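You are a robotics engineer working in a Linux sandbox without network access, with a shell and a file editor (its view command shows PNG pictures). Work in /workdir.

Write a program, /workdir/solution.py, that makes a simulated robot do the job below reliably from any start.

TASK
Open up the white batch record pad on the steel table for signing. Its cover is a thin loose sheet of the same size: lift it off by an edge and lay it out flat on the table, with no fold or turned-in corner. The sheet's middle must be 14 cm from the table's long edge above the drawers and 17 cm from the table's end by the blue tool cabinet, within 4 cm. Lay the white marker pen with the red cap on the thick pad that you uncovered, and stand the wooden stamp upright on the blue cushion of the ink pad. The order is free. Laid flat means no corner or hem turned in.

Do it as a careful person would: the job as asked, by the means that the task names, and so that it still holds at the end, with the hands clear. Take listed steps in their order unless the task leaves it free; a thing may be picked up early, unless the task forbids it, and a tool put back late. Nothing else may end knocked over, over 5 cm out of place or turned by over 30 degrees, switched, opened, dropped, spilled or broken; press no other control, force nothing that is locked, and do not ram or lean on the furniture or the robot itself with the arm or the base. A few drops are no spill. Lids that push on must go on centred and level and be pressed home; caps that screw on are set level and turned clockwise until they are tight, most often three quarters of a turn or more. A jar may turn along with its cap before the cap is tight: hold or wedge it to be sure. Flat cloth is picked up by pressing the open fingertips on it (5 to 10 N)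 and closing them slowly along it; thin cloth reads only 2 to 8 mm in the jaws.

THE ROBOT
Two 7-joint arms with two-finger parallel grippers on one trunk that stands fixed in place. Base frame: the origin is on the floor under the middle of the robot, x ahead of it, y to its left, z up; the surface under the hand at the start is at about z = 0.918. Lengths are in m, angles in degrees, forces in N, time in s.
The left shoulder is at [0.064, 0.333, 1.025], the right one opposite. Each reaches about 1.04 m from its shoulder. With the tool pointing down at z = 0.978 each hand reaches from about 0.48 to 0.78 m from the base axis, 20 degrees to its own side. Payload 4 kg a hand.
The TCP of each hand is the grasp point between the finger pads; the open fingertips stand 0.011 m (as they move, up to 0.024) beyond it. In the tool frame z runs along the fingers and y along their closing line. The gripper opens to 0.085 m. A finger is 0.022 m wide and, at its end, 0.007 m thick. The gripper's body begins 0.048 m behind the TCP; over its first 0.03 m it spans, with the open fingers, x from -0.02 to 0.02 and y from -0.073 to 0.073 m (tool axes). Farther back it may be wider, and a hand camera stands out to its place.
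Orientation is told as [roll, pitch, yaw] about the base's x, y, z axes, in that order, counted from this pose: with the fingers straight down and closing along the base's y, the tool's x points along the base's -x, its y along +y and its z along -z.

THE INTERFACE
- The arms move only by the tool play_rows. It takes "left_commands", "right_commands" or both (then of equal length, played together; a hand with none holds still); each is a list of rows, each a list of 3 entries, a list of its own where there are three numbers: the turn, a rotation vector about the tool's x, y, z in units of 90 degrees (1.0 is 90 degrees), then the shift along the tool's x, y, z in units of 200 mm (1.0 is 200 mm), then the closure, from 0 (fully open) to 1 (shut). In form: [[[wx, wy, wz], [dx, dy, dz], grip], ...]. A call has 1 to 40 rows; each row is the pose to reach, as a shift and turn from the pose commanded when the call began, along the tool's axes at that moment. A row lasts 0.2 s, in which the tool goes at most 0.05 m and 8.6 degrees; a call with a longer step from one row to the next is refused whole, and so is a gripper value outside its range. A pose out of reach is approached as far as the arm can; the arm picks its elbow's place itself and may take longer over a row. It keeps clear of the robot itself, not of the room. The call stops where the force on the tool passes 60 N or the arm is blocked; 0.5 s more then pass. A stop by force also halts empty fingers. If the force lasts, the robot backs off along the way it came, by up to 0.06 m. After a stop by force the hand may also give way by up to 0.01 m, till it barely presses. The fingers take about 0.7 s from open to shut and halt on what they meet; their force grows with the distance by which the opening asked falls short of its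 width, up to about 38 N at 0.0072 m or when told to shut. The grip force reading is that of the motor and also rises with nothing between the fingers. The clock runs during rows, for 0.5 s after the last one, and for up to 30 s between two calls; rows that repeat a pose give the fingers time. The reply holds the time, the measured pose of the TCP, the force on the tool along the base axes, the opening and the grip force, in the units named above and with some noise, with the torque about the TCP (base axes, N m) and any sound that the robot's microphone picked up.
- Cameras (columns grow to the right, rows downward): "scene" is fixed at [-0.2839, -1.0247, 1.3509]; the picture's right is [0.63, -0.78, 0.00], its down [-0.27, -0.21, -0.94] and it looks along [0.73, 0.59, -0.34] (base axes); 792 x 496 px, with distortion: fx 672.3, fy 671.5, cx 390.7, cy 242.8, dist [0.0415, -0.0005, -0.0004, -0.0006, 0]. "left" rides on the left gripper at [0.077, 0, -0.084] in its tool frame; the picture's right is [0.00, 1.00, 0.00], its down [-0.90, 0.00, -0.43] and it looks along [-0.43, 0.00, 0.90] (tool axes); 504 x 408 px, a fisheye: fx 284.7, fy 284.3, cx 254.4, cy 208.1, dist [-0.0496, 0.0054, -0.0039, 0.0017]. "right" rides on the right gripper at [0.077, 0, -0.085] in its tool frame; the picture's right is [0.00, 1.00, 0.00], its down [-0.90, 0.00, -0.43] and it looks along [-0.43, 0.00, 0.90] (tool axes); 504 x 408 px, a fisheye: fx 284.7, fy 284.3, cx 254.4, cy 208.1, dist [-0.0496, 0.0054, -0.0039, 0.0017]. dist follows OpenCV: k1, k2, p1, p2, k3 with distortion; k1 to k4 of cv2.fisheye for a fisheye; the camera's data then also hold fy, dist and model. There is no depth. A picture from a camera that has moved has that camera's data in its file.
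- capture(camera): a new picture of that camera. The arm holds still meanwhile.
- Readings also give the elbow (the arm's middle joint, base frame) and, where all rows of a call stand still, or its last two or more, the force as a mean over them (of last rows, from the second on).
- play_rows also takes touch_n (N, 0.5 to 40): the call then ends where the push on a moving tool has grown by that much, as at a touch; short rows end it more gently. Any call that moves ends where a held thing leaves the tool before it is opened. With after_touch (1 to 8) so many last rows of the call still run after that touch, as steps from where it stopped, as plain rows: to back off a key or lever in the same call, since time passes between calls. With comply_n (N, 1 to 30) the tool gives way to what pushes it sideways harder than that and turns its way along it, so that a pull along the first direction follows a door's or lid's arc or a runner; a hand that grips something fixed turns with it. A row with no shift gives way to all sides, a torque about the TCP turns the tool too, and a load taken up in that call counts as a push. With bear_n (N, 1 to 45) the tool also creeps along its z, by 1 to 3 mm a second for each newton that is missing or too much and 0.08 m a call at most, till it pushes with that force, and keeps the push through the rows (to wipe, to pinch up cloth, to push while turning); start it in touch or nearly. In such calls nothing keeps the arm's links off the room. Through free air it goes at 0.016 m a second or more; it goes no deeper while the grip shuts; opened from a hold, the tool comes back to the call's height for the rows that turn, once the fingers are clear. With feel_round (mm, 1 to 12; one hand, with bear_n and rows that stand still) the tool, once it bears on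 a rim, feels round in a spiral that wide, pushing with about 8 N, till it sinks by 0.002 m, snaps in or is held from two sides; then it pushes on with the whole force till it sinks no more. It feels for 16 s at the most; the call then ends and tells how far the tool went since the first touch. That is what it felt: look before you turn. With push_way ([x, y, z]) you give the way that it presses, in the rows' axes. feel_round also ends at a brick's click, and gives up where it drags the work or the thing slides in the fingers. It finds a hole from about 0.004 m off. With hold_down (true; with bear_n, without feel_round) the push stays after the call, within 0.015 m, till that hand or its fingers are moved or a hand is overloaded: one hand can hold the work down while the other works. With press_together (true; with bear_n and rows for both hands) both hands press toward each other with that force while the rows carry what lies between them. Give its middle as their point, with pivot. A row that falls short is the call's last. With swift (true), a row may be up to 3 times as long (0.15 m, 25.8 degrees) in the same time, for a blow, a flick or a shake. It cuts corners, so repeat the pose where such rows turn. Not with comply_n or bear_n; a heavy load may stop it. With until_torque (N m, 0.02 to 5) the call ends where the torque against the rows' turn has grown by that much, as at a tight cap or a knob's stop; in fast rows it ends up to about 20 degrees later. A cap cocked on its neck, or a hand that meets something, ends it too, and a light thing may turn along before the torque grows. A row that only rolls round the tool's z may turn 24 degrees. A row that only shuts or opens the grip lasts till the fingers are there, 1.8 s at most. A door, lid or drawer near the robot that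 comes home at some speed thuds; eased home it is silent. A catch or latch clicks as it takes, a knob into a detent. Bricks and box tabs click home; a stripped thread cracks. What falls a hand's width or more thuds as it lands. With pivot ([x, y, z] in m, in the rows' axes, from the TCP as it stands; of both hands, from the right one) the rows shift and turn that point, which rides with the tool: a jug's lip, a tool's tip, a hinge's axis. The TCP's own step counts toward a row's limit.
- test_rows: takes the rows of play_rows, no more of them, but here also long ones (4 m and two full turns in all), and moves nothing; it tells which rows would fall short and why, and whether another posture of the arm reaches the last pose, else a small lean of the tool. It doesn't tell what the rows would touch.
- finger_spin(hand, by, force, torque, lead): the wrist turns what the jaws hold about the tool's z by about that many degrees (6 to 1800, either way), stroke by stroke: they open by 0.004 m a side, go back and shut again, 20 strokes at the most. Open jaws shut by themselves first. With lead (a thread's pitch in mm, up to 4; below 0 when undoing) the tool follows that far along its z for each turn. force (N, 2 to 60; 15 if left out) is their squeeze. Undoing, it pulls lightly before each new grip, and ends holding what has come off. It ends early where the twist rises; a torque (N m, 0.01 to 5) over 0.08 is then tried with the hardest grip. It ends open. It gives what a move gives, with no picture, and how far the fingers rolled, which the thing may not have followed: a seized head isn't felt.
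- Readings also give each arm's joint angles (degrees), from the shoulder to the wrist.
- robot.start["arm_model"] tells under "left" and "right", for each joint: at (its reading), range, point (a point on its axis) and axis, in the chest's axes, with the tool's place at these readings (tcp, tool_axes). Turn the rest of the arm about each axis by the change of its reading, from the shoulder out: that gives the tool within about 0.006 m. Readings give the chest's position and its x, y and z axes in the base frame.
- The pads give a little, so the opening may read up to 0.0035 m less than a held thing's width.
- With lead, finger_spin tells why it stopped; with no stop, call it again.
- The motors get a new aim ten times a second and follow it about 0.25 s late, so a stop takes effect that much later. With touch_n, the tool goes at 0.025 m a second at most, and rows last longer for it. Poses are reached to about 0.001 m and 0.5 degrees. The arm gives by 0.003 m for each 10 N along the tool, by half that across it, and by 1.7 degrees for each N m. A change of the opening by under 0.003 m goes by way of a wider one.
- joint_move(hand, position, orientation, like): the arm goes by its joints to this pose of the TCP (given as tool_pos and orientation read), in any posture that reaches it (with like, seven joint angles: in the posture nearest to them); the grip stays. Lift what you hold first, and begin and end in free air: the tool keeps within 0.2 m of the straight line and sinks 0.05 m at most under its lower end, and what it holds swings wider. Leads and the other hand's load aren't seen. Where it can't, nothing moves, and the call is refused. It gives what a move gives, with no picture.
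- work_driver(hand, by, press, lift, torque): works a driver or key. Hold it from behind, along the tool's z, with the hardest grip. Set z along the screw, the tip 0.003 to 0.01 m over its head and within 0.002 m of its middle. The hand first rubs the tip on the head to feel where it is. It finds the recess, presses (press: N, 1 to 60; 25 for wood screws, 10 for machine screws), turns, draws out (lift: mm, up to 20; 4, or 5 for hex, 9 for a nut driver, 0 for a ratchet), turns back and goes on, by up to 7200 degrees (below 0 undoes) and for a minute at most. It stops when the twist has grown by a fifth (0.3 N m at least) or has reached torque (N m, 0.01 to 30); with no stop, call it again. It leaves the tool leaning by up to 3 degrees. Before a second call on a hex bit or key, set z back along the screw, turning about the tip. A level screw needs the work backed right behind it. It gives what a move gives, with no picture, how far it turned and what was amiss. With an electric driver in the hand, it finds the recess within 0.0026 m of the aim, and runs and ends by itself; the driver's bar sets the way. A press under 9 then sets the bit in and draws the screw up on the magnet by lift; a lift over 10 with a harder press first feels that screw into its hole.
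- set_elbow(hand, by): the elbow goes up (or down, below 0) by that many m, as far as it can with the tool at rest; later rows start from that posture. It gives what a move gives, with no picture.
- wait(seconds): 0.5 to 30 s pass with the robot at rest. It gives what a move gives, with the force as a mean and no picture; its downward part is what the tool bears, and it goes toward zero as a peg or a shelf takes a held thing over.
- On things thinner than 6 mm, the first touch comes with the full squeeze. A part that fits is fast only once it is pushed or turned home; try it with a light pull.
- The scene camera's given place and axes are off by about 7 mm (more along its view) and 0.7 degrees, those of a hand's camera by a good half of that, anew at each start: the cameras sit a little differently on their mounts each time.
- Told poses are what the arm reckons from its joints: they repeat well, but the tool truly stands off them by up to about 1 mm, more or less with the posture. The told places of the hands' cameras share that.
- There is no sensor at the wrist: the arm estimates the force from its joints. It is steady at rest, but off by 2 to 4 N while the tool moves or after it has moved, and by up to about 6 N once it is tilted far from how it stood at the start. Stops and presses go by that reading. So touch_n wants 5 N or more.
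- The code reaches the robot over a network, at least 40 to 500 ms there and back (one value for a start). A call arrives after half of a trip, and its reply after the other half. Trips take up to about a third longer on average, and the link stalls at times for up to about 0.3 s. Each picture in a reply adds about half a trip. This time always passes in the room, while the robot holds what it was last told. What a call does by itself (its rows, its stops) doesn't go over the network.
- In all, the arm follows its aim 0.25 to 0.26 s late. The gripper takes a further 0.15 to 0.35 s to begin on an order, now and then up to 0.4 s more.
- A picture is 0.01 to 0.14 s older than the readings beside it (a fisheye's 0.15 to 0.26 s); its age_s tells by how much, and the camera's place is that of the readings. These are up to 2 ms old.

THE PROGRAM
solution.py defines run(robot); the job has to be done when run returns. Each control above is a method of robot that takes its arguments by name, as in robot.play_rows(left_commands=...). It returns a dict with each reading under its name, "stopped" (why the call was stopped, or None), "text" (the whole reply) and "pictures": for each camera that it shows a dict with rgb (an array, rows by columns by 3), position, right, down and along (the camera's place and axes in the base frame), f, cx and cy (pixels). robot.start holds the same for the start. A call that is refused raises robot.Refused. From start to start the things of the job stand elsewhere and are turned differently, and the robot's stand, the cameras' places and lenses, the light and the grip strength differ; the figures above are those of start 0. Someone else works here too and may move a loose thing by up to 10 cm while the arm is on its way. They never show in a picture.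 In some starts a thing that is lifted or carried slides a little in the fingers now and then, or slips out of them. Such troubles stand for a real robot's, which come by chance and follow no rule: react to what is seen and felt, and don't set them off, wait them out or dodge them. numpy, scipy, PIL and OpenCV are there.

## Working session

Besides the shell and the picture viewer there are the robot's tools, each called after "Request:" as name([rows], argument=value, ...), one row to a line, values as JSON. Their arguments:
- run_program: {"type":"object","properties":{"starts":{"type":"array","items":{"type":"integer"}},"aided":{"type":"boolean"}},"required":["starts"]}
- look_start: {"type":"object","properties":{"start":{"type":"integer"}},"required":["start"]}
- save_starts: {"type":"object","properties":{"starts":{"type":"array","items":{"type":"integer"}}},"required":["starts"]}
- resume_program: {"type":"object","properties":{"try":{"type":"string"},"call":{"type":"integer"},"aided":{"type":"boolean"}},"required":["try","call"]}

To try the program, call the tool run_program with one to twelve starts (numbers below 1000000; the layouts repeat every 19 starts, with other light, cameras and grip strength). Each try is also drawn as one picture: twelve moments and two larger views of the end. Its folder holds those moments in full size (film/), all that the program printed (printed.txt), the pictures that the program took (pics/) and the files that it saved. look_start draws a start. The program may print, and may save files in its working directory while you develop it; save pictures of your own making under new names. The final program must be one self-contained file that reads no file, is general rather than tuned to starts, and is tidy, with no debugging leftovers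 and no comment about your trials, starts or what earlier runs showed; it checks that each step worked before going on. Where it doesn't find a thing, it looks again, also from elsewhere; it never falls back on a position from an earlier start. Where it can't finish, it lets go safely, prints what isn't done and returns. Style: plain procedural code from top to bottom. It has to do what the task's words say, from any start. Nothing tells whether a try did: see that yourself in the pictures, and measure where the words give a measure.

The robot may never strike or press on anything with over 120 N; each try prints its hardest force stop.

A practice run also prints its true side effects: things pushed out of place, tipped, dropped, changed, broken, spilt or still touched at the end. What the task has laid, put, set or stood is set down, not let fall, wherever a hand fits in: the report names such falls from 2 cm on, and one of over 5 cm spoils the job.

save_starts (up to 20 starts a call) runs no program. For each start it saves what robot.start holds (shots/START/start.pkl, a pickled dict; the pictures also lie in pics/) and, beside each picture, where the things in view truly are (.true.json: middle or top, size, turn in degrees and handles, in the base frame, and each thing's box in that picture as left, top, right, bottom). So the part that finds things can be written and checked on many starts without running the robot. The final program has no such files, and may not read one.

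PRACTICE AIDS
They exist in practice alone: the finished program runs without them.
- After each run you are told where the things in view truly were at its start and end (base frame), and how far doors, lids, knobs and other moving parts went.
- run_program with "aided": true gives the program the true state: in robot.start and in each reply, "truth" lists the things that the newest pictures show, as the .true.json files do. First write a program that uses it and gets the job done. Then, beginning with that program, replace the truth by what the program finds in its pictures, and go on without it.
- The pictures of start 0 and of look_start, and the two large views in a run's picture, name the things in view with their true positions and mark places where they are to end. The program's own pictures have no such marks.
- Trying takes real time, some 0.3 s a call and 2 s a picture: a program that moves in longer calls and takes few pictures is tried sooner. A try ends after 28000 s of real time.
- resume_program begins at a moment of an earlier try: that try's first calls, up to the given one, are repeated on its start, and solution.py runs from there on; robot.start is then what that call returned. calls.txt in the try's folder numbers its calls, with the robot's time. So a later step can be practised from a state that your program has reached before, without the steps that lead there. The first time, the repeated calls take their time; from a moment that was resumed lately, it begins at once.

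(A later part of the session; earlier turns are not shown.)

Request:
run_program(starts=[216,217,218,219,220,221,222,223,224,225,226,227])

```text
start 216: the program ran to its end; ended at 224 s after 124 calls; force stops 0; side effects: none; picture: runs/053_start216/film.png
truly, at the start (base frame, m): batch record sheet middle [0.37, -0.58, 0.925], its own corners [[0.318, -0.506, 0.925], [0.318, -0.654, 0.925], [0.423, -0.654, 0.925], [0.423, -0.506, 0.925]], 100% lying open; steel table top [0.47, -0.07, 0.918], turned 0.0 degrees; marker pen middle [0.439, -0.314, 0.927], turned 132.0 degrees; batch record pad middle [0.37, -0.58, 0.921], turned 90.0 degrees; rubber stamp middle [0.412, -0.124, 0.957], turned -29.0 degrees; ink pad top [0.28, -0.216, 0.932], turned -16.0 degrees; gold cap middle [0.56, -0.09, 1.007], turned -103.0 degrees; gold cap middle [0.571, 0.03, 1.007], turned -75.0 degrees; sample bottle middle [0.56, -0.09, 0.964], turned -103.0 degrees; reject bottle middle [0.571, 0.03, 0.964], turned -75.0 degrees; ink pad middle [0.29, -0.181, 0.926], turned -16.0 degrees; gold cap middle [0.58, 0.159, 1.007], turned -99.0 degrees; gold cap middle [0.659, -0.021, 1.007], turned -75.0 degrees; white bottle middle [0.58, 0.159, 0.964], turned -99.0 degrees; sample bottle middle [0.659, -0.021, 0.964], turned -75.0 degrees; gold cap middle [0.671, 0.109, 1.007], turned -108.0 degrees
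truly, at the end (base frame, m): batch record sheet middle [0.37, -0.796, 0.919], its own corners [[0.318, -0.722, 0.918], [0.317, -0.87, 0.918], [0.422, -0.87, 0.918], [0.423, -0.722, 0.918]], 100% lying open; steel table top [0.47, -0.07, 0.918], turned 0.0 degrees; marker pen middle [0.369, -0.582, 0.935], turned 90.0 degrees; batch record pad middle [0.37, -0.58, 0.921], turned 90.0 degrees; rubber stamp middle [0.282, -0.216, 0.971], turned -17.0 degrees; ink pad top [0.28, -0.216, 0.932], turned -16.0 degrees; jog button middle [0.557, -0.595, 0.982], slid to -0.0 (shut 0.0, open 0.004); stop button middle [0.557, -0.53, 0.982], slid to -0.0 (shut 0.0, open 0.004); counter reset button middle [0.557, -0.66, 0.982], slid to -0.0 (shut 0.0, open 0.004); start button middle [0.557, -0.465, 0.982], slid to -0.0 (shut 0.0, open 0.004); carton belt switch middle [0.559, -0.72, 0.986], turned to 0.0 degrees (shut 0.0, open 90.0); direction switch middle [0.645, -0.565, 0.986], turned to 0.0 degrees (shut 0.0, open 90.0); gold cap middle [0.562, 0.271, 1.007], turned -114.0 degrees; speed dial middle [0.645, -0.475, 0.986], turned to 45.0 degrees (shut 0.0, open 90.0); gold cap middle [0.546, 0.421, 1.011], turned -89.0 degrees; emergency stop middle [0.569, -0.84, 1.005], slid to 0.0 (shut 0.0, open 0.008)
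truly, parts that move: start button slides from 0 (shut) to 4 (open) mm: -0 at the start, -0 to -0 on the way, -0 at the end; stop button slides from 0 (shut) to 4 (open) mm: -0 at the start, -0 to -0 on the way, -0 at the end; speed dial turns from 0 (shut) to 90 (open) degrees: 45 at the start, 45 to 45 on the way, 45 at the end; jog button slides from 0 (shut) to 4 (open) mm: -0 at the start, -0 to -0 on the way, -0 at the end; direction switch turns from 0 (shut) to 90 (open) degrees: 0 at the start, 0 to 0 on the way, 0 at the end; counter reset button slides from 0 (shut) to 4 (open) mm: -0 at the start, -0 to -0 on the way, -0 at the end; carton belt switch turns from 0 (shut) to 90 (open) degrees: 0 at the start, 0 to 0 on the way, 0 at the end; emergency stop slides from 0 (shut) to 8 (open) mm: 0 at the start, 0 to 0 on the way, 0 at the end
Done: the cover lies flat in its place
Done: the stamp stands on the cushion
Done: the marker lies on the open pad

start 217: the program ran to its end; ended at 209 s after 111 calls; force stops 0; side effects: none; picture: runs/053_start217/film.png
truly, at the start (base frame, m): batch record sheet middle [0.42, -0.58, 0.925], its own corners [[0.368, -0.506, 0.925], [0.368, -0.654, 0.925], [0.473, -0.654, 0.925], [0.473, -0.506, 0.925]], 100% lying open; steel table top [0.52, -0.07, 0.918], turned 0.0 degrees; marker pen middle [0.573, -0.383, 0.927], turned -144.0 degrees; batch record pad middle [0.42, -0.58, 0.921], turned 90.0 degrees; rubber stamp middle [0.484, -0.238, 0.957], turned -74.0 degrees; ink pad top [0.428, -0.031, 0.932], turned -154.0 degrees; gold cap middle [0.61, -0.09, 1.007], turned -103.0 degrees; gold cap middle [0.621, 0.03, 1.007], turned -75.0 degrees; ink pad middle [0.444, -0.064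, 0.926], turned -154.0 degrees; sample bottle middle [0.61, -0.09, 0.964], turned -103.0 degrees; reject bottle middle [0.621, 0.03, 0.964], turned -75.0 degrees; gold cap middle [0.709, -0.021, 1.007], turned -75.0 degrees; gold cap middle [0.63, 0.159, 1.007], turned -99.0 degrees; sample bottle middle [0.709, -0.021, 0.964], turned -75.0 degrees; white bottle middle [0.63, 0.159, 0.964], turned -99.0 degrees; gold cap middle [0.721, 0.109, 1.007], turned -108.0 degrees
truly, at the end (base frame, m): batch record sheet middle [0.422, -0.797, 0.918], its own corners [[0.371, -0.722, 0.918], [0.368, -0.87, 0.918], [0.473, -0.872, 0.918], [0.476, -0.724, 0.918]], 100% lying open; steel table top [0.52, -0.07, 0.918], turned 0.0 degrees; marker pen middle [0.42, -0.581, 0.934], turned -91.0 degrees; batch record pad middle [0.42, -0.58, 0.921], turned 90.0 degrees; rubber stamp middle [0.429, -0.031, 0.971], turned -155.0 degrees; ink pad top [0.428, -0.031, 0.932], turned -154.0 degrees; jog button middle [0.607, -0.595, 0.982], slid to -0.0 (shut 0.0, open 0.004); stop button middle [0.607, -0.53, 0.982], slid to -0.0 (shut 0.0, open 0.004); counter reset button middle [0.607, -0.66, 0.982], slid to -0.0 (shut 0.0, open 0.004); start button middle [0.607, -0.465, 0.982], slid to -0.0 (shut 0.0, open 0.004); carton belt switch middle [0.609, -0.72, 0.986], turned to 0.0 degrees (shut 0.0, open 90.0); direction switch middle [0.695, -0.565, 0.986], turned to 0.0 degrees (shut 0.0, open 90.0); speed dial middle [0.695, -0.475, 0.986], turned to 45.0 degrees (shut 0.0, open 90.0); gold cap middle [0.612, 0.271, 1.007], turned -114.0 degrees; emergency stop middle [0.619, -0.84, 1.005], slid to 0.0 (shut 0.0, open 0.008); gold cap middle [0.596, 0.421, 1.011], turned -89.0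 degrees
truly, parts that move: start button slides from 0 (shut) to 4 (open) mm: -0 at the start, -0 to -0 on the way, -0 at the end; stop button slides from 0 (shut) to 4 (open) mm: -0 at the start, -0 to -0 on the way, -0 at the end; speed dial turns from 0 (shut) to 90 (open) degrees: 45 at the start, 45 to 45 on the way, 45 at the end; jog button slides from 0 (shut) to 4 (open) mm: -0 at the start, -0 to -0 on the way, -0 at the end; direction switch turns from 0 (shut) to 90 (open) degrees: 0 at the start, 0 to 0 on the way, 0 at the end; counter reset button slides from 0 (shut) to 4 (open) mm: -0 at the start, -0 to -0 on the way, -0 at the end; carton belt switch turns from 0 (shut) to 90 (open) degrees: 0 at the start, 0 to 0 on the way, 0 at the end; emergency stop slides from 0 (shut) to 8 (open) mm: 0 at the start, 0 to 0 on the way, 0 at the end
Done: the cover lies flat in its place
Done: the stamp stands on the cushion
Done: the marker lies on the open pad

start 218: the program ran to its end; ended at 329 s after 190 calls; force stops 0; side effects: none; picture: runs/053_start218/film.png
truly, at the start (base frame, m): batch record sheet middle [0.42, -0.58, 0.925], its own corners [[0.368, -0.506, 0.925], [0.368, -0.654, 0.925], [0.473, -0.654, 0.925], [0.473, -0.506, 0.925]], 100% lying open; steel table top [0.52, -0.07, 0.918], turned 0.0 degrees; marker pen middle [0.366, -0.351, 0.927], turned 89.0 degrees; batch record pad middle [0.42, -0.58, 0.921], turned 90.0 degrees; rubber stamp middle [0.651, -0.35, 0.957], turned 46.0 degrees; ink pad top [0.433, -0.134, 0.932], turned -78.0 degrees; gold cap middle [0.61, -0.09, 1.007], turned -103.0 degrees; gold cap middle [0.621, 0.03, 1.007], turned -75.0 degrees; ink pad middle [0.468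, -0.126, 0.926], turned -78.0 degrees; sample bottle middle [0.61, -0.09, 0.964], turned -103.0 degrees; reject bottle middle [0.621, 0.03, 0.964], turned -75.0 degrees; gold cap middle [0.709, -0.021, 1.007], turned -75.0 degrees; gold cap middle [0.63, 0.159, 1.007], turned -99.0 degrees; sample bottle middle [0.709, -0.021, 0.964], turned -75.0 degrees; white bottle middle [0.63, 0.159, 0.964], turned -99.0 degrees; gold cap middle [0.721, 0.109, 1.007], turned -108.0 degrees
truly, at the end (base frame, m): batch record sheet middle [0.423, -0.797, 0.919], its own corners [[0.371, -0.723, 0.918], [0.371, -0.871, 0.918], [0.476, -0.871, 0.918], [0.476, -0.723, 0.918]], 100% lying open; steel table top [0.52, -0.07, 0.918], turned 0.0 degrees; marker pen middle [0.424, -0.583, 0.934], turned 90.0 degrees; batch record pad middle [0.421, -0.58, 0.921], turned 90.0 degrees; rubber stamp middle [0.434, -0.134, 0.971], turned -79.0 degrees; ink pad top [0.433, -0.133, 0.932], turned -78.0 degrees; jog button middle [0.607, -0.595, 0.982], slid to -0.0 (shut 0.0, open 0.004); stop button middle [0.607, -0.53, 0.982], slid to -0.0 (shut 0.0, open 0.004); counter reset button middle [0.607, -0.66, 0.982], slid to -0.0 (shut 0.0, open 0.004); start button middle [0.607, -0.465, 0.982], slid to -0.0 (shut 0.0, open 0.004); carton belt switch middle [0.609, -0.72, 0.986], turned to 0.0 degrees (shut 0.0, open 90.0); direction switch middle [0.695, -0.565, 0.986], turned to 0.0 degrees (shut 0.0, open 90.0); speed dial middle [0.695, -0.475, 0.986], turned to 45.0 degrees (shut 0.0, open 90.0); gold cap middle [0.612, 0.271, 1.007], turned -114.0 degrees; emergency stop middle [0.619, -0.84, 1.005], slid to 0.0 (shut 0.0, open 0.008); gold cap middle [0.596, 0.421, 1.011], turned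 -89.0 degrees
truly, parts that move: start button slides from 0 (shut) to 4 (open) mm: -0 at the start, -0 to -0 on the way, -0 at the end; stop button slides from 0 (shut) to 4 (open) mm: -0 at the start, -0 to -0 on the way, -0 at the end; jog button slides from 0 (shut) to 4 (open) mm: -0 at the start, -0 to -0 on the way, -0 at the end; speed dial turns from 0 (shut) to 90 (open) degrees: 45 at the start, 45 to 45 on the way, 45 at the end; direction switch turns from 0 (shut) to 90 (open) degrees: 0 at the start, 0 to 0 on the way, 0 at the end; counter reset button slides from 0 (shut) to 4 (open) mm: -0 at the start, -0 to -0 on the way, -0 at the end; carton belt switch turns from 0 (shut) to 90 (open) degrees: 0 at the start, 0 to 0 on the way, 0 at the end; emergency stop slides from 0 (shut) to 8 (open) mm: 0 at the start, 0 to 0 on the way, 0 at the end
Done: the cover lies flat in its place
Done: the stamp stands on the cushion
Done: the marker lies on the open pad

start 219: the program ran to its end; ended at 190 s after 111 calls; force stops 0; side effects: none; picture: runs/053_start219/film.png
truly, at the start (base frame, m): batch record sheet middle [0.42, -0.53, 0.925], its own corners [[0.368, -0.456, 0.925], [0.368, -0.604, 0.925], [0.473, -0.604, 0.925], [0.473, -0.456, 0.925]], 100% lying open; steel table top [0.52, -0.02, 0.918], turned 0.0 degrees; marker pen middle [0.315, -0.35, 0.927], turned 86.0 degrees; batch record pad middle [0.42, -0.53, 0.921], turned 90.0 degrees; rubber stamp middle [0.377, -0.281, 0.957], turned -153.0 degrees; ink pad top [0.481, -0.142, 0.932], turned -6.0 degrees; gold cap middle [0.61, -0.04, 1.007], turned -103.0 degrees; gold cap middle [0.621, 0.08, 1.007], turned -75.0 degrees; sample bottle middle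 [0.61, -0.04, 0.964], turned -103.0 degrees; ink pad middle [0.485, -0.106, 0.926], turned -6.0 degrees; reject bottle middle [0.621, 0.08, 0.964], turned -75.0 degrees; start button middle [0.607, -0.415, 0.982], slid to -0.0 (shut 0.0, open 0.004); stop button middle [0.607, -0.48, 0.982], slid to -0.0 (shut 0.0, open 0.004); gold cap middle [0.709, 0.029, 1.007], turned -75.0 degrees; gold cap middle [0.63, 0.209, 1.007], turned -99.0 degrees; jog button middle [0.607, -0.545, 0.982], slid to -0.0 (shut 0.0, open 0.004)
truly, at the end (base frame, m): batch record sheet middle [0.426, -0.748, 0.918], its own corners [[0.375, -0.673, 0.918], [0.373, -0.821, 0.918], [0.478, -0.823, 0.918], [0.48, -0.675, 0.918]], 100% lying open; steel table top [0.52, -0.02, 0.918], turned 0.0 degrees; marker pen middle [0.424, -0.533, 0.934], turned 90.0 degrees; batch record pad middle [0.42, -0.53, 0.921], turned 90.0 degrees; rubber stamp middle [0.483, -0.141, 0.971], turned 174.0 degrees; ink pad top [0.481, -0.142, 0.932], turned -6.0 degrees; jog button middle [0.607, -0.545, 0.982], slid to -0.0 (shut 0.0, open 0.004); stop button middle [0.607, -0.48, 0.982], slid to -0.0 (shut 0.0, open 0.004); counter reset button middle [0.607, -0.61, 0.982], slid to -0.0 (shut 0.0, open 0.004); start button middle [0.607, -0.415, 0.982], slid to -0.0 (shut 0.0, open 0.004); carton belt switch middle [0.609, -0.67, 0.986], turned to 0.0 degrees (shut 0.0, open 90.0); direction switch middle [0.695, -0.515, 0.986], turned to 0.0 degrees (shut 0.0, open 90.0); speed dial middle [0.695, -0.425, 0.986], turned to 45.0 degrees (shut 0.0, open 90.0); emergency stop middle [0.619, -0.79, 1.005], slid to 0.0 (shut 0.0, open 0.008); gold cap middle [0.612, 0.321, 1.007], turned -114.0 degrees;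 right table drawer middle [0.432, -0.45, 0.761], slid to 0.0 (shut 0.0, open 0.3)
truly, parts that move: start button slides from 0 (shut) to 4 (open) mm: -0 at the start, -0 to -0 on the way, -0 at the end; stop button slides from 0 (shut) to 4 (open) mm: -0 at the start, -0 to -0 on the way, -0 at the end; jog button slides from 0 (shut) to 4 (open) mm: -0 at the start, -0 to -0 on the way, -0 at the end; counter reset button slides from 0 (shut) to 4 (open) mm: -0 at the start, -0 to -0 on the way, -0 at the end; speed dial turns from 0 (shut) to 90 (open) degrees: 45 at the start, 45 to 45 on the way, 45 at the end; direction switch turns from 0 (shut) to 90 (open) degrees: 0 at the start, 0 to 0 on the way, 0 at the end; carton belt switch turns from 0 (shut) to 90 (open) degrees: 0 at the start, 0 to 0 on the way, 0 at the end; emergency stop slides from 0 (shut) to 8 (open) mm: 0 at the start, 0 to 0 on the way, 0 at the end
Done: the cover lies flat in its place
Done: the stamp stands on the cushion
Done: the marker lies on the open pad

start 220: the program ran to its end; ended at 235 s after 130 calls; force stops 0; side effects: none; picture: runs/053_start220/film.png
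truly, at the start (base frame, m): batch record sheet middle [0.42, -0.53, 0.925], its own corners [[0.368, -0.456, 0.925], [0.368, -0.604, 0.925], [0.473, -0.604, 0.925], [0.473, -0.456, 0.925]], 100% lying open; steel table top [0.52, -0.02, 0.918], turned 0.0 degrees; marker pen middle [0.443, -0.343, 0.927], turned -154.0 degrees; batch record pad middle [0.42, -0.53, 0.921], turned 90.0 degrees; rubber stamp middle [0.656, -0.314, 0.957], turned -108.0 degrees; ink pad top [0.509, -0.211, 0.932], turned 48.0 degrees; gold cap middle [0.61, -0.04, 1.007], turned -103.0 degrees; start button middle [0.607, -0.415, 0.982], slid to -0.0 (shut 0.0, open 0.004); stop button middle [0.607, -0.48, 0.982], slid to -0.0 (shut 0.0, open 0.004); jog button middle [0.607, -0.545, 0.982], slid to -0.0 (shut 0.0, open 0.004); ink pad middle [0.482, -0.187, 0.926], turned 48.0 degrees; gold cap middle [0.621, 0.08, 1.007], turned -75.0 degrees; sample bottle middle [0.61, -0.04, 0.964], turned -103.0 degrees; counter reset button middle [0.607, -0.61, 0.982], slid to -0.0 (shut 0.0, open 0.004); reject bottle middle [0.621, 0.08, 0.964], turned -75.0 degrees; speed dial middle [0.695, -0.425, 0.986], turned to 45.0 degrees (shut 0.0, open 90.0)
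truly, at the end (base frame, m): batch record sheet middle [0.422, -0.745, 0.919], its own corners [[0.37, -0.671, 0.918], [0.369, -0.819, 0.918], [0.474, -0.819, 0.918], [0.475, -0.671, 0.918]], 100% lying open; steel table top [0.52, -0.02, 0.918], turned 0.0 degrees; marker pen middle [0.42, -0.53, 0.933], turned -90.0 degrees; batch record pad middle [0.42, -0.53, 0.921], turned 90.0 degrees; rubber stamp middle [0.511, -0.21, 0.971], turned -132.0 degrees; ink pad top [0.509, -0.211, 0.932], turned 48.0 degrees; jog button middle [0.607, -0.545, 0.982], slid to -0.0 (shut 0.0, open 0.004); stop button middle [0.607, -0.48, 0.982], slid to -0.0 (shut 0.0, open 0.004); counter reset button middle [0.607, -0.61, 0.982], slid to -0.0 (shut 0.0, open 0.004); start button middle [0.607, -0.415, 0.982], slid to -0.0 (shut 0.0, open 0.004); carton belt switch middle [0.609, -0.67, 0.986], turned to 0.0 degrees (shut 0.0, open 90.0); direction switch middle [0.695, -0.515, 0.986], turned to 0.0 degrees (shut 0.0, open 90.0); speed dial middle [0.695, -0.425, 0.986], turned to 45.0 degrees (shut 0.0, open 90.0); gold cap middle [0.612, 0.321, 1.007], turned -114.0 degrees; emergency stop middle [0.619, -0.79, 1.005], slid to 0.0 (shut 0.0, open 0.008); right table drawer middle [0.432, -0.45, 0.761], slid to 0.0 (shut 0.0, open 0.3)
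truly, parts that move: start button slides from 0 (shut) to 4 (open) mm: -0 at the start, -0 to -0 on the way, -0 at the end; stop button slides from 0 (shut) to 4 (open) mm: -0 at the start, -0 to -0 on the way, -0 at the end; jog button slides from 0 (shut) to 4 (open) mm: -0 at the start, -0 to -0 on the way, -0 at the end; counter reset button slides from 0 (shut) to 4 (open) mm: -0 at the start, -0 to -0 on the way, -0 at the end; speed dial turns from 0 (shut) to 90 (open) degrees: 45 at the start, 45 to 45 on the way, 45 at the end; direction switch turns from 0 (shut) to 90 (open) degrees: 0 at the start, 0 to 0 on the way, 0 at the end; carton belt switch turns from 0 (shut) to 90 (open) degrees: 0 at the start, 0 to 0 on the way, 0 at the end; emergency stop slides from 0 (shut) to 8 (open) mm: 0 at the start, 0 to 0 on the way, 0 at the end
Done: the cover lies flat in its place
Done: the stamp stands on the cushion
Done: the marker lies on the open pad

start 221: the program ran to its end; ended at 249 s after 111 calls; force stops 0; side effects: none; picture: runs/053_start221/film.png
truly, at the start (base frame, m): batch record sheet middle [0.37, -0.58, 0.925], its own corners [[0.318, -0.506, 0.925], [0.318, -0.654, 0.925], [0.423, -0.654, 0.925], [0.423, -0.506, 0.925]], 100% lying open; steel table top [0.47, -0.07, 0.918], turned 0.0 degrees; marker pen middle [0.43, -0.36, 0.927], turned -85.0 degrees; batch record pad middle [0.37, -0.58, 0.921], turned 90.0 degrees; rubber stamp middle [0.346, -0.331, 0.957], turned 34.0 degrees; ink pad top [0.343, -0.036, 0.932], turned 83.0 degrees; ink pad middle [0.307, -0.031, 0.926], turned 83.0 degrees; gold cap middle [0.56, -0.09, 1.007], turned -103.0 degrees; gold cap middle [0.571, 0.03, 1.007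], turned -75.0 degrees; sample bottle middle [0.56, -0.09, 0.964], turned -103.0 degrees; reject bottle middle [0.571, 0.03, 0.964], turned -75.0 degrees; start button middle [0.557, -0.465, 0.982], slid to -0.0 (shut 0.0, open 0.004); gold cap middle [0.659, -0.021, 1.007], turned -75.0 degrees; stop button middle [0.557, -0.53, 0.982], slid to -0.0 (shut 0.0, open 0.004); gold cap middle [0.58, 0.159, 1.007], turned -99.0 degrees; sample bottle middle [0.659, -0.021, 0.964], turned -75.0 degrees
truly, at the end (base frame, m): batch record sheet middle [0.371, -0.8, 0.918], its own corners [[0.319, -0.726, 0.918], [0.318, -0.874, 0.918], [0.423, -0.874, 0.918], [0.424, -0.726, 0.918]], 100% lying open; steel table top [0.47, -0.07, 0.918], turned 0.0 degrees; marker pen middle [0.367, -0.582, 0.934], turned -90.0 degrees; batch record pad middle [0.37, -0.58, 0.921], turned 90.0 degrees; rubber stamp middle [0.341, -0.035, 0.971], turned 82.0 degrees; ink pad top [0.343, -0.036, 0.932], turned 83.0 degrees; jog button middle [0.557, -0.595, 0.982], slid to -0.0 (shut 0.0, open 0.004); stop button middle [0.557, -0.53, 0.982], slid to -0.0 (shut 0.0, open 0.004); counter reset button middle [0.557, -0.66, 0.982], slid to -0.0 (shut 0.0, open 0.004); start button middle [0.557, -0.465, 0.982], slid to -0.0 (shut 0.0, open 0.004); carton belt switch middle [0.559, -0.72, 0.986], turned to 0.0 degrees (shut 0.0, open 90.0); direction switch middle [0.645, -0.565, 0.986], turned to 0.0 degrees (shut 0.0, open 90.0); gold cap middle [0.562, 0.271, 1.007], turned -114.0 degrees; gold cap middle [0.546, 0.421, 1.011], turned -89.0 degrees; speed dial middle [0.645, -0.475, 0.986], turned to 45.0 degrees (shut 0.0, open 90.0); emergency stop middle [0.569, -0.84, 1.005], slid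 to 0.0 (shut 0.0, open 0.008)
truly, parts that move: start button slides from 0 (shut) to 4 (open) mm: -0 at the start, -0 to -0 on the way, -0 at the end; stop button slides from 0 (shut) to 4 (open) mm: -0 at the start, -0 to -0 on the way, -0 at the end; jog button slides from 0 (shut) to 4 (open) mm: -0 at the start, -0 to -0 on the way, -0 at the end; speed dial turns from 0 (shut) to 90 (open) degrees: 45 at the start, 45 to 45 on the way, 45 at the end; direction switch turns from 0 (shut) to 90 (open) degrees: 0 at the start, 0 to 0 on the way, 0 at the end; counter reset button slides from 0 (shut) to 4 (open) mm: -0 at the start, -0 to -0 on the way, -0 at the end; carton belt switch turns from 0 (shut) to 90 (open) degrees: 0 at the start, 0 to 0 on the way, 0 at the end; emergency stop slides from 0 (shut) to 8 (open) mm: 0 at the start, 0 to 0 on the way, 0 at the end
Done: the cover lies flat in its place
Done: the stamp stands on the cushion
Done: the marker lies on the open pad

start 222: the program ran to its end; ended at 244 s after 129 calls; force stops 0; side effects: none; picture: runs/053_start222/film.png
truly, at the start (base frame, m): batch record sheet middle [0.42, -0.63, 0.925], its own corners [[0.368, -0.556, 0.925], [0.368, -0.704, 0.925], [0.473, -0.704, 0.925], [0.473, -0.556, 0.925]], 100% lying open; steel table top [0.52, -0.12, 0.918], turned 0.0 degrees; marker pen middle [0.368, -0.445, 0.927], turned 136.0 degrees; batch record pad middle [0.42, -0.63, 0.921], turned 90.0 degrees; rubber stamp middle [0.626, -0.335, 0.957], turned 4.0 degrees; ink pad top [0.381, -0.182, 0.932], turned -113.0 degrees; ink pad middle [0.414, -0.196, 0.926], turned -113.0 degrees; gold cap middle [0.621, -0.02, 1.007], turned -75.0 degrees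; gold cap middle [0.61, -0.14, 1.007], turned -103.0 degrees; reject bottle middle [0.621, -0.02, 0.964], turned -75.0 degrees; sample bottle middle [0.61, -0.14, 0.964], turned -103.0 degrees; gold cap middle [0.63, 0.109, 1.007], turned -99.0 degrees; start button middle [0.607, -0.515, 0.982], slid to -0.0 (shut 0.0, open 0.004); stop button middle [0.607, -0.58, 0.982], slid to -0.0 (shut 0.0, open 0.004); white bottle middle [0.63, 0.109, 0.964], turned -99.0 degrees; gold cap middle [0.709, -0.071, 1.007], turned -75.0 degrees
truly, at the end (base frame, m): batch record sheet middle [0.425, -0.848, 0.918], its own corners [[0.372, -0.774, 0.918], [0.372, -0.922, 0.918], [0.477, -0.922, 0.918], [0.477, -0.774, 0.918]], 100% lying open; steel table top [0.52, -0.12, 0.918], turned 0.0 degrees; marker pen middle [0.423, -0.635, 0.935], turned 90.0 degrees; batch record pad middle [0.42, -0.63, 0.921], turned 90.0 degrees; rubber stamp middle [0.382, -0.183, 0.971], turned 67.0 degrees; ink pad top [0.381, -0.182, 0.932], turned -113.0 degrees; jog button middle [0.607, -0.645, 0.982], slid to -0.0 (shut 0.0, open 0.004); stop button middle [0.607, -0.58, 0.982], slid to -0.0 (shut 0.0, open 0.004); counter reset button middle [0.607, -0.71, 0.982], slid to -0.0 (shut 0.0, open 0.004); start button middle [0.607, -0.515, 0.982], slid to -0.0 (shut 0.0, open 0.004); carton belt switch middle [0.609, -0.77, 0.986], turned to 0.0 degrees (shut 0.0, open 90.0); direction switch middle [0.695, -0.615, 0.986], turned to 0.0 degrees (shut 0.0, open 90.0); speed dial middle [0.695, -0.525, 0.986], turned to 45.0 degrees (shut 0.0, open 90.0); gold cap middle [0.596, 0.371, 1.011], turned -89.0 degrees; emergency stop middle [0.619, -0.89, 1.005], slid to 0.0 (shut 0.0, open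 0.008); right table drawer middle [0.432, -0.55, 0.761], slid to 0.0 (shut 0.0, open 0.3)
truly, parts that move: start button slides from 0 (shut) to 4 (open) mm: -0 at the start, -0 to -0 on the way, -0 at the end; stop button slides from 0 (shut) to 4 (open) mm: -0 at the start, -0 to -0 on the way, -0 at the end; speed dial turns from 0 (shut) to 90 (open) degrees: 45 at the start, 45 to 45 on the way, 45 at the end; jog button slides from 0 (shut) to 4 (open) mm: -0 at the start, -0 to -0 on the way, -0 at the end; direction switch turns from 0 (shut) to 90 (open) degrees: 0 at the start, 0 to 0 on the way, 0 at the end; counter reset button slides from 0 (shut) to 4 (open) mm: -0 at the start, -0 to -0 on the way, -0 at the end; carton belt switch turns from 0 (shut) to 90 (open) degrees: 0 at the start, 0 to 0 on the way, 0 at the end; emergency stop slides from 0 (shut) to 8 (open) mm: 0 at the start, 0 to 0 on the way, 0 at the end
Done: the cover lies flat in its place
Done: the stamp stands on the cushion
Done: the marker lies on the open pad

start 223: the program ran to its end; ended at 230 s after 130 calls; force stops 0; side effects: none; picture: runs/053_start223/film.png
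truly, at the start (base frame, m): batch record sheet middle [0.47, -0.58, 0.925], its own corners [[0.418, -0.506, 0.925], [0.418, -0.654, 0.925], [0.523, -0.654, 0.925], [0.523, -0.506, 0.925]], 100% lying open; steel table top [0.57, -0.07, 0.918], turned 0.0 degrees; marker pen middle [0.63, -0.25, 0.927], turned -6.0 degrees; batch record pad middle [0.47, -0.58, 0.921], turned 90.0 degrees; rubber stamp middle [0.477, -0.457, 0.957], turned -43.0 degrees; ink pad top [0.436, -0.27, 0.932], turned 43.0 degrees; ink pad middle [0.411, -0.244, 0.926], turned 43.0 degrees; gold cap middle [0.66, -0.09, 1.007], turned -103.0 degrees; gold cap middle [0.671, 0.03, 1.007], turned -75.0 degrees; sample bottle middle [0.66, -0.09, 0.964], turned -103.0 degrees; reject bottle middle [0.671, 0.03, 0.964], turned -75.0 degrees; start button middle [0.657, -0.465, 0.982], slid to -0.0 (shut 0.0, open 0.004); stop button middle [0.657, -0.53, 0.982], slid to -0.0 (shut 0.0, open 0.004); gold cap middle [0.68, 0.159, 1.007], turned -99.0 degrees; jog button middle [0.657, -0.595, 0.982], slid to -0.0 (shut 0.0, open 0.004); white bottle middle [0.68, 0.159, 0.964], turned -99.0 degrees
truly, at the end (base frame, m): batch record sheet middle [0.469, -0.8, 0.918], its own corners [[0.418, -0.725, 0.918], [0.416, -0.873, 0.918], [0.521, -0.874, 0.918], [0.523, -0.726, 0.918]], 100% lying open; steel table top [0.57, -0.07, 0.918], turned 0.0 degrees; marker pen middle [0.468, -0.584, 0.934], turned -90.0 degrees; batch record pad middle [0.47, -0.58, 0.921], turned 90.0 degrees; rubber stamp middle [0.435, -0.27, 0.971], turned 43.0 degrees; ink pad top [0.436, -0.27, 0.932], turned 43.0 degrees; jog button middle [0.657, -0.595, 0.982], slid to -0.0 (shut 0.0, open 0.004); stop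 button middle [0.657, -0.53, 0.982], slid to -0.0 (shut 0.0, open 0.004); counter reset button middle [0.657, -0.66, 0.982], slid to -0.0 (shut 0.0, open 0.004); start button middle [0.657, -0.465, 0.982], slid to -0.0 (shut 0.0, open 0.004); carton belt switch middle [0.659, -0.72, 0.986], turned to 0.0 degrees (shut 0.0, open 90.0); direction switch middle [0.745, -0.565, 0.986], turned to 0.0 degrees (shut 0.0, open 90.0); speed dial middle [0.745, -0.475, 0.986], turned to 45.0 degrees (shut 0.0, open 90.0); emergency stop middle [0.669, -0.84, 1.005], slid to 0.0 (shut 0.0, open 0.008); right table drawer middle [0.482, -0.5, 0.761], slid to 0.0 (shut 0.0, open 0.3); ink pad middle [0.411, -0.244, 0.926], turned 43.0 degrees
truly, parts that move: start button slides from 0 (shut) to 4 (open) mm: -0 at the start, -0 to -0 on the way, -0 at the end; stop button slides from 0 (shut) to 4 (open) mm: -0 at the start, -0 to -0 on the way, -0 at the end; jog button slides from 0 (shut) to 4 (open) mm: -0 at the start, -0 to -0 on the way, -0 at the end; speed dial turns from 0 (shut) to 90 (open) degrees: 45 at the start, 45 to 45 on the way, 45 at the end; direction switch turns from 0 (shut) to 90 (open) degrees: 0 at the start, 0 to 0 on the way, 0 at the end; counter reset button slides from 0 (shut) to 4 (open) mm: -0 at the start, -0 to -0 on the way, -0 at the end; carton belt switch turns from 0 (shut) to 90 (open) degrees: 0 at the start, 0 to 0 on the way, 0 at the end; emergency stop slides from 0 (shut) to 8 (open) mm: 0 at the start, 0 to 0 on the way, 0 at the end
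Done: the cover lies flat in its place
Done: the stamp stands on the cushion
Done: the marker lies on the open pad

start 224: the program ran to its end; ended at 216 s after 111 calls; force stops 0; side effects: none; picture: runs/053_start224/film.png
truly, at the start (base frame, m): batch record sheet middle [0.42, -0.58, 0.925], its own corners [[0.368, -0.506, 0.925], [0.368, -0.654, 0.925], [0.473, -0.654, 0.925], [0.473, -0.506, 0.925]], 100% lying open; steel table top [0.52, -0.07, 0.918], turned 0.0 degrees; marker pen middle [0.371, -0.431, 0.927], turned -153.0 degrees; batch record pad middle [0.42, -0.58, 0.921], turned 90.0 degrees; rubber stamp middle [0.628, -0.178, 0.957], turned 132.0 degrees; ink pad top [0.472, -0.113, 0.932], turned -32.0 degrees; gold cap middle [0.621, 0.03, 1.007], turned -75.0 degrees; gold cap middle [0.61, -0.09, 1.007], turned -103.0 degrees; ink pad middle [0.491, -0.082, 0.926], turned -32.0 degrees; reject bottle middle [0.621, 0.03, 0.964], turned -75.0 degrees; sample bottle middle [0.61, -0.09, 0.964], turned -103.0 degrees; gold cap middle [0.63, 0.159, 1.007], turned -99.0 degrees; gold cap middle [0.709, -0.021, 1.007], turned -75.0 degrees; white bottle middle [0.63, 0.159, 0.964], turned -99.0 degrees; sample bottle middle [0.709, -0.021, 0.964], turned -75.0 degrees; gold cap middle [0.721, 0.109, 1.007], turned -108.0 degrees
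truly, at the end (base frame, m): batch record sheet middle [0.423, -0.798, 0.918], its own corners [[0.371, -0.724, 0.918], [0.37, -0.872, 0.918], [0.475, -0.873, 0.918], [0.476, -0.725, 0.918]], 100% lying open; steel table top [0.52, -0.07, 0.918], turned 0.0 degrees; marker pen middle [0.421, -0.578, 0.934], turned -90.0 degrees; batch record pad middle [0.42, -0.58, 0.921], turned 90.0 degrees; rubber stamp middle [0.473, -0.113, 0.971], turned 148.0 degrees; ink pad top [0.472, -0.113, 0.932], turned -32.0 degrees; jog button middle [0.607, -0.595, 0.982], slid to -0.0 (shut 0.0, open 0.004); stop button middle [0.607, -0.53, 0.982], slid to -0.0 (shut 0.0, open 0.004); counter reset button middle [0.607, -0.66, 0.982], slid to -0.0 (shut 0.0, open 0.004); start button middle [0.607, -0.465, 0.982], slid to -0.0 (shut 0.0, open 0.004); carton belt switch middle [0.609, -0.72, 0.986], turned to 0.0 degrees (shut 0.0, open 90.0); direction switch middle [0.695, -0.565, 0.986], turned to 0.0 degrees (shut 0.0, open 90.0); speed dial middle [0.695, -0.475, 0.986], turned to 45.0 degrees (shut 0.0, open 90.0); gold cap middle [0.612, 0.271, 1.007], turned -114.0 degrees; right table drawer middle [0.432, -0.5, 0.761], slid to 0.0 (shut 0.0, open 0.3); emergency stop middle [0.619, -0.84, 1.005], slid to 0.0 (shut 0.0, open 0.008)
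truly, parts that move: start button slides from 0 (shut) to 4 (open) mm: -0 at the start, -0 to -0 on the way, -0 at the end; stop button slides from 0 (shut) to 4 (open) mm: -0 at the start, -0 to -0 on the way, -0 at the end; speed dial turns from 0 (shut) to 90 (open) degrees: 45 at the start, 45 to 45 on the way, 45 at the end; jog button slides from 0 (shut) to 4 (open) mm: -0 at the start, -0 to -0 on the way, -0 at the end; direction switch turns from 0 (shut) to 90 (open) degrees: 0 at the start, 0 to 0 on the way, 0 at the end; counter reset button slides from 0 (shut) to 4 (open) mm: -0 at the start, -0 to -0 on the way, -0 at the end; carton belt switch turns from 0 (shut) to 90 (open) degrees: 0 at the start, 0 to 0 on the way, 0 at the end; emergency stop slides from 0 (shut) to 8 (open) mm: 0 at the start, 0 to 0 on the way, 0 at the end
Done: the cover lies flat in its place
Done: the stamp stands on the cushion
Done: the marker lies on the open pad

start 225: the program ran to its end; ended at 228 s after 111 calls; force stops 0; side effects: none; picture: runs/053_start225/film.png
truly, at the start (base frame, m): batch record sheet middle [0.37, -0.58, 0.925], its own corners [[0.318, -0.506, 0.925], [0.318, -0.654, 0.925], [0.423, -0.654, 0.925], [0.423, -0.506, 0.925]], 100% lying open; steel table top [0.47, -0.07, 0.918], turned 0.0 degrees; marker pen middle [0.346, -0.404, 0.927], turned -58.0 degrees; batch record pad middle [0.37, -0.58, 0.921], turned 90.0 degrees; rubber stamp middle [0.659, -0.358, 0.957], turned 60.0 degrees; ink pad top [0.387, -0.157, 0.932], turned 48.0 degrees; gold cap middle [0.56, -0.09, 1.007], turned -103.0 degrees; gold cap middle [0.571, 0.03, 1.007], turned -75.0 degrees; sample bottle middle [0.56, -0.09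, 0.964], turned -103.0 degrees; reject bottle middle [0.571, 0.03, 0.964], turned -75.0 degrees; gold cap middle [0.659, -0.021, 1.007], turned -75.0 degrees; ink pad middle [0.36, -0.133, 0.926], turned 48.0 degrees; gold cap middle [0.58, 0.159, 1.007], turned -99.0 degrees; sample bottle middle [0.659, -0.021, 0.964], turned -75.0 degrees; gold cap middle [0.671, 0.109, 1.007], turned -108.0 degrees; white bottle middle [0.58, 0.159, 0.964], turned -99.0 degrees
truly, at the end (base frame, m): batch record sheet middle [0.368, -0.795, 0.918], its own corners [[0.315, -0.721, 0.918], [0.315, -0.869, 0.918], [0.42, -0.869, 0.918], [0.42, -0.721, 0.918]], 100% lying open; steel table top [0.47, -0.07, 0.918], turned 0.0 degrees; marker pen middle [0.367, -0.583, 0.934], turned -90.0 degrees; batch record pad middle [0.37, -0.58, 0.921], turned 90.0 degrees; rubber stamp middle [0.388, -0.158, 0.971], turned 49.0 degrees; ink pad top [0.387, -0.157, 0.932], turned 48.0 degrees; jog button middle [0.557, -0.595, 0.982], slid to -0.0 (shut 0.0, open 0.004); stop button middle [0.557, -0.53, 0.982], slid to -0.0 (shut 0.0, open 0.004); counter reset button middle [0.557, -0.66, 0.982], slid to -0.0 (shut 0.0, open 0.004); start button middle [0.557, -0.465, 0.982], slid to -0.0 (shut 0.0, open 0.004); carton belt switch middle [0.559, -0.72, 0.986], turned to 0.0 degrees (shut 0.0, open 90.0); direction switch middle [0.645, -0.565, 0.986], turned to 0.0 degrees (shut 0.0, open 90.0); gold cap middle [0.562, 0.271, 1.007], turned -114.0 degrees; speed dial middle [0.645, -0.475, 0.986], turned to 45.0 degrees (shut 0.0, open 90.0); gold cap middle [0.546, 0.421, 1.011], turned -89.0 degrees; emergency stop middle [0.569, -0.84, 1.005], slid to 0.0 (shut 0.0, open 0.008)
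truly, parts that move: start button slides from 0 (shut) to 4 (open) mm: -0 at the start, -0 to -0 on the way, -0 at the end; stop button slides from 0 (shut) to 4 (open) mm: -0 at the start, -0 to -0 on the way, -0 at the end; speed dial turns from 0 (shut) to 90 (open) degrees: 45 at the start, 45 to 45 on the way, 45 at the end; jog button slides from 0 (shut) to 4 (open) mm: -0 at the start, -0 to -0 on the way, -0 at the end; direction switch turns from 0 (shut) to 90 (open) degrees: 0 at the start, 0 to 0 on the way, 0 at the end; counter reset button slides from 0 (shut) to 4 (open) mm: -0 at the start, -0 to -0 on the way, -0 at the end; carton belt switch turns from 0 (shut) to 90 (open) degrees: 0 at the start, 0 to 0 on the way, 0 at the end; emergency stop slides from 0 (shut) to 8 (open) mm: 0 at the start, 0 to 0 on the way, 0 at the end
Done: the cover lies flat in its place
Done: the stamp stands on the cushion
Done: the marker lies on the open pad

start 226: the program ran to its end; ended at 229 s after 129 calls; force stops 0; side effects: none; picture: runs/053_start226/film.png
truly, at the start (base frame, m): batch record sheet middle [0.37, -0.58, 0.925], its own corners [[0.318, -0.506, 0.925], [0.318, -0.654, 0.925], [0.423, -0.654, 0.925], [0.423, -0.506, 0.925]], 100% lying open; steel table top [0.47, -0.07, 0.918], turned 0.0 degrees; marker pen middle [0.474, -0.402, 0.927], turned 59.0 degrees; batch record pad middle [0.37, -0.58, 0.921], turned 90.0 degrees; rubber stamp middle [0.595, -0.188, 0.957], turned 115.0 degrees; ink pad top [0.392, -0.14, 0.932], turned 81.0 degrees; gold cap middle [0.571, 0.03, 1.007], turned -75.0 degrees; gold cap middle [0.56, -0.09, 1.007], turned -103.0 degrees; reject bottle middle [0.571, 0.03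, 0.964], turned -75.0 degrees; sample bottle middle [0.56, -0.09, 0.964], turned -103.0 degrees; gold cap middle [0.659, -0.021, 1.007], turned -75.0 degrees; gold cap middle [0.58, 0.159, 1.007], turned -99.0 degrees; start button middle [0.557, -0.465, 0.982], slid to -0.0 (shut 0.0, open 0.004); ink pad middle [0.356, -0.134, 0.926], turned 81.0 degrees; sample bottle middle [0.659, -0.021, 0.964], turned -75.0 degrees; gold cap middle [0.671, 0.109, 1.007], turned -108.0 degrees
truly, at the end (base frame, m): batch record sheet middle [0.373, -0.797, 0.919], its own corners [[0.321, -0.722, 0.918], [0.32, -0.87, 0.918], [0.425, -0.871, 0.918], [0.426, -0.723, 0.918]], 100% lying open; steel table top [0.47, -0.07, 0.918], turned 0.0 degrees; marker pen middle [0.371, -0.583, 0.935], turned 89.0 degrees; batch record pad middle [0.37, -0.58, 0.921], turned 90.0 degrees; rubber stamp middle [0.39, -0.14, 0.971], turned 86.0 degrees; ink pad top [0.392, -0.14, 0.932], turned 81.0 degrees; jog button middle [0.557, -0.595, 0.982], slid to -0.0 (shut 0.0, open 0.004); stop button middle [0.557, -0.53, 0.982], slid to -0.0 (shut 0.0, open 0.004); counter reset button middle [0.557, -0.66, 0.982], slid to -0.0 (shut 0.0, open 0.004); start button middle [0.557, -0.465, 0.982], slid to -0.0 (shut 0.0, open 0.004); carton belt switch middle [0.559, -0.72, 0.986], turned to 0.0 degrees (shut 0.0, open 90.0); direction switch middle [0.645, -0.565, 0.986], turned to 0.0 degrees (shut 0.0, open 90.0); gold cap middle [0.562, 0.271, 1.007], turned -114.0 degrees; speed dial middle [0.645, -0.475, 0.986], turned to 45.0 degrees (shut 0.0, open 90.0); gold cap middle [0.546, 0.421, 1.011], turned -89.0 degrees; right table drawer middle [0.382, -0.5, 0.761], slid to 0.0 (shut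 0.0, open 0.3)
truly, parts that move: start button slides from 0 (shut) to 4 (open) mm: -0 at the start, -0 to -0 on the way, -0 at the end; stop button slides from 0 (shut) to 4 (open) mm: -0 at the start, -0 to -0 on the way, -0 at the end; jog button slides from 0 (shut) to 4 (open) mm: -0 at the start, -0 to -0 on the way, -0 at the end; speed dial turns from 0 (shut) to 90 (open) degrees: 45 at the start, 45 to 45 on the way, 45 at the end; direction switch turns from 0 (shut) to 90 (open) degrees: 0 at the start, 0 to 0 on the way, 0 at the end; counter reset button slides from 0 (shut) to 4 (open) mm: -0 at the start, -0 to -0 on the way, -0 at the end; carton belt switch turns from 0 (shut) to 90 (open) degrees: 0 at the start, 0 to 0 on the way, 0 at the end; emergency stop slides from 0 (shut) to 8 (open) mm: 0 at the start, 0 to 0 on the way, 0 at the end
Done: the cover lies flat in its place
Done: the stamp stands on the cushion
Done: the marker lies on the open pad

start 227: the program ran to its end; ended at 224 s after 111 calls; force stops 0; side effects: none; picture: runs/053_start227/film.png
truly, at the start (base frame, m): batch record sheet middle [0.37, -0.58, 0.925], its own corners [[0.318, -0.506, 0.925], [0.318, -0.654, 0.925], [0.423, -0.654, 0.925], [0.423, -0.506, 0.925]], 100% lying open; steel table top [0.47, -0.07, 0.918], turned 0.0 degrees; marker pen middle [0.275, -0.414, 0.927], turned -127.0 degrees; batch record pad middle [0.37, -0.58, 0.921], turned 90.0 degrees; rubber stamp middle [0.6, -0.324, 0.957], turned -147.0 degrees; ink pad top [0.321, -0.268, 0.932], turned -22.0 degrees; gold cap middle [0.571, 0.03, 1.007], turned -75.0 degrees; gold cap middle [0.56, -0.09, 1.007], turned -103.0 degrees; reject bottle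 middle [0.571, 0.03, 0.964], turned -75.0 degrees; sample bottle middle [0.56, -0.09, 0.964], turned -103.0 degrees; gold cap middle [0.58, 0.159, 1.007], turned -99.0 degrees; start button middle [0.557, -0.465, 0.982], slid to -0.0 (shut 0.0, open 0.004); gold cap middle [0.659, -0.021, 1.007], turned -75.0 degrees; ink pad middle [0.335, -0.234, 0.926], turned -22.0 degrees; stop button middle [0.557, -0.53, 0.982], slid to -0.0 (shut 0.0, open 0.004); white bottle middle [0.58, 0.159, 0.964], turned -99.0 degrees
truly, at the end (base frame, m): batch record sheet middle [0.371, -0.795, 0.918], its own corners [[0.32, -0.72, 0.918], [0.317, -0.868, 0.918], [0.422, -0.87, 0.918], [0.425, -0.722, 0.918]], 100% lying open; steel table top [0.47, -0.07, 0.918], turned 0.0 degrees; marker pen middle [0.369, -0.577, 0.934], turned -90.0 degrees; batch record pad middle [0.37, -0.58, 0.921], turned 90.0 degrees; rubber stamp middle [0.323, -0.268, 0.971], turned 159.0 degrees; ink pad top [0.321, -0.268, 0.932], turned -22.0 degrees; jog button middle [0.557, -0.595, 0.982], slid to -0.0 (shut 0.0, open 0.004); stop button middle [0.557, -0.53, 0.982], slid to -0.0 (shut 0.0, open 0.004); counter reset button middle [0.557, -0.66, 0.982], slid to -0.0 (shut 0.0, open 0.004); start button middle [0.557, -0.465, 0.982], slid to -0.0 (shut 0.0, open 0.004); carton belt switch middle [0.559, -0.72, 0.986], turned to 0.0 degrees (shut 0.0, open 90.0); direction switch middle [0.645, -0.565, 0.986], turned to 0.0 degrees (shut 0.0, open 90.0); gold cap middle [0.562, 0.271, 1.007], turned -114.0 degrees; speed dial middle [0.645, -0.475, 0.986], turned to 45.0 degrees (shut 0.0, open 90.0); gold cap middle [0.546, 0.421, 1.011], turned -89.0 degrees; emergency stop middle [0.569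, -0.84, 1.005], slid to 0.0 (shut 0.0, open 0.008)
truly, parts that move: start button slides from 0 (shut) to 4 (open) mm: -0 at the start, -0 to -0 on the way, -0 at the end; stop button slides from 0 (shut) to 4 (open) mm: -0 at the start, -0 to -0 on the way, -0 at the end; jog button slides from 0 (shut) to 4 (open) mm: -0 at the start, -0 to -0 on the way, -0 at the end; speed dial turns from 0 (shut) to 90 (open) degrees: 45 at the start, 45 to 45 on the way, 45 at the end; direction switch turns from 0 (shut) to 90 (open) degrees: 0 at the start, 0 to 0 on the way, 0 at the end; counter reset button slides from 0 (shut) to 4 (open) mm: -0 at the start, -0 to -0 on the way, -0 at the end; carton belt switch turns from 0 (shut) to 90 (open) degrees: 0 at the start, 0 to 0 on the way, 0 at the end; emergency stop slides from 0 (shut) to 8 (open) mm: 0 at the start, 0 to 0 on the way, 0 at the end
Done: the cover lies flat in its place
Done: the stamp stands on the cushion
Done: the marker lies on the open pad
```

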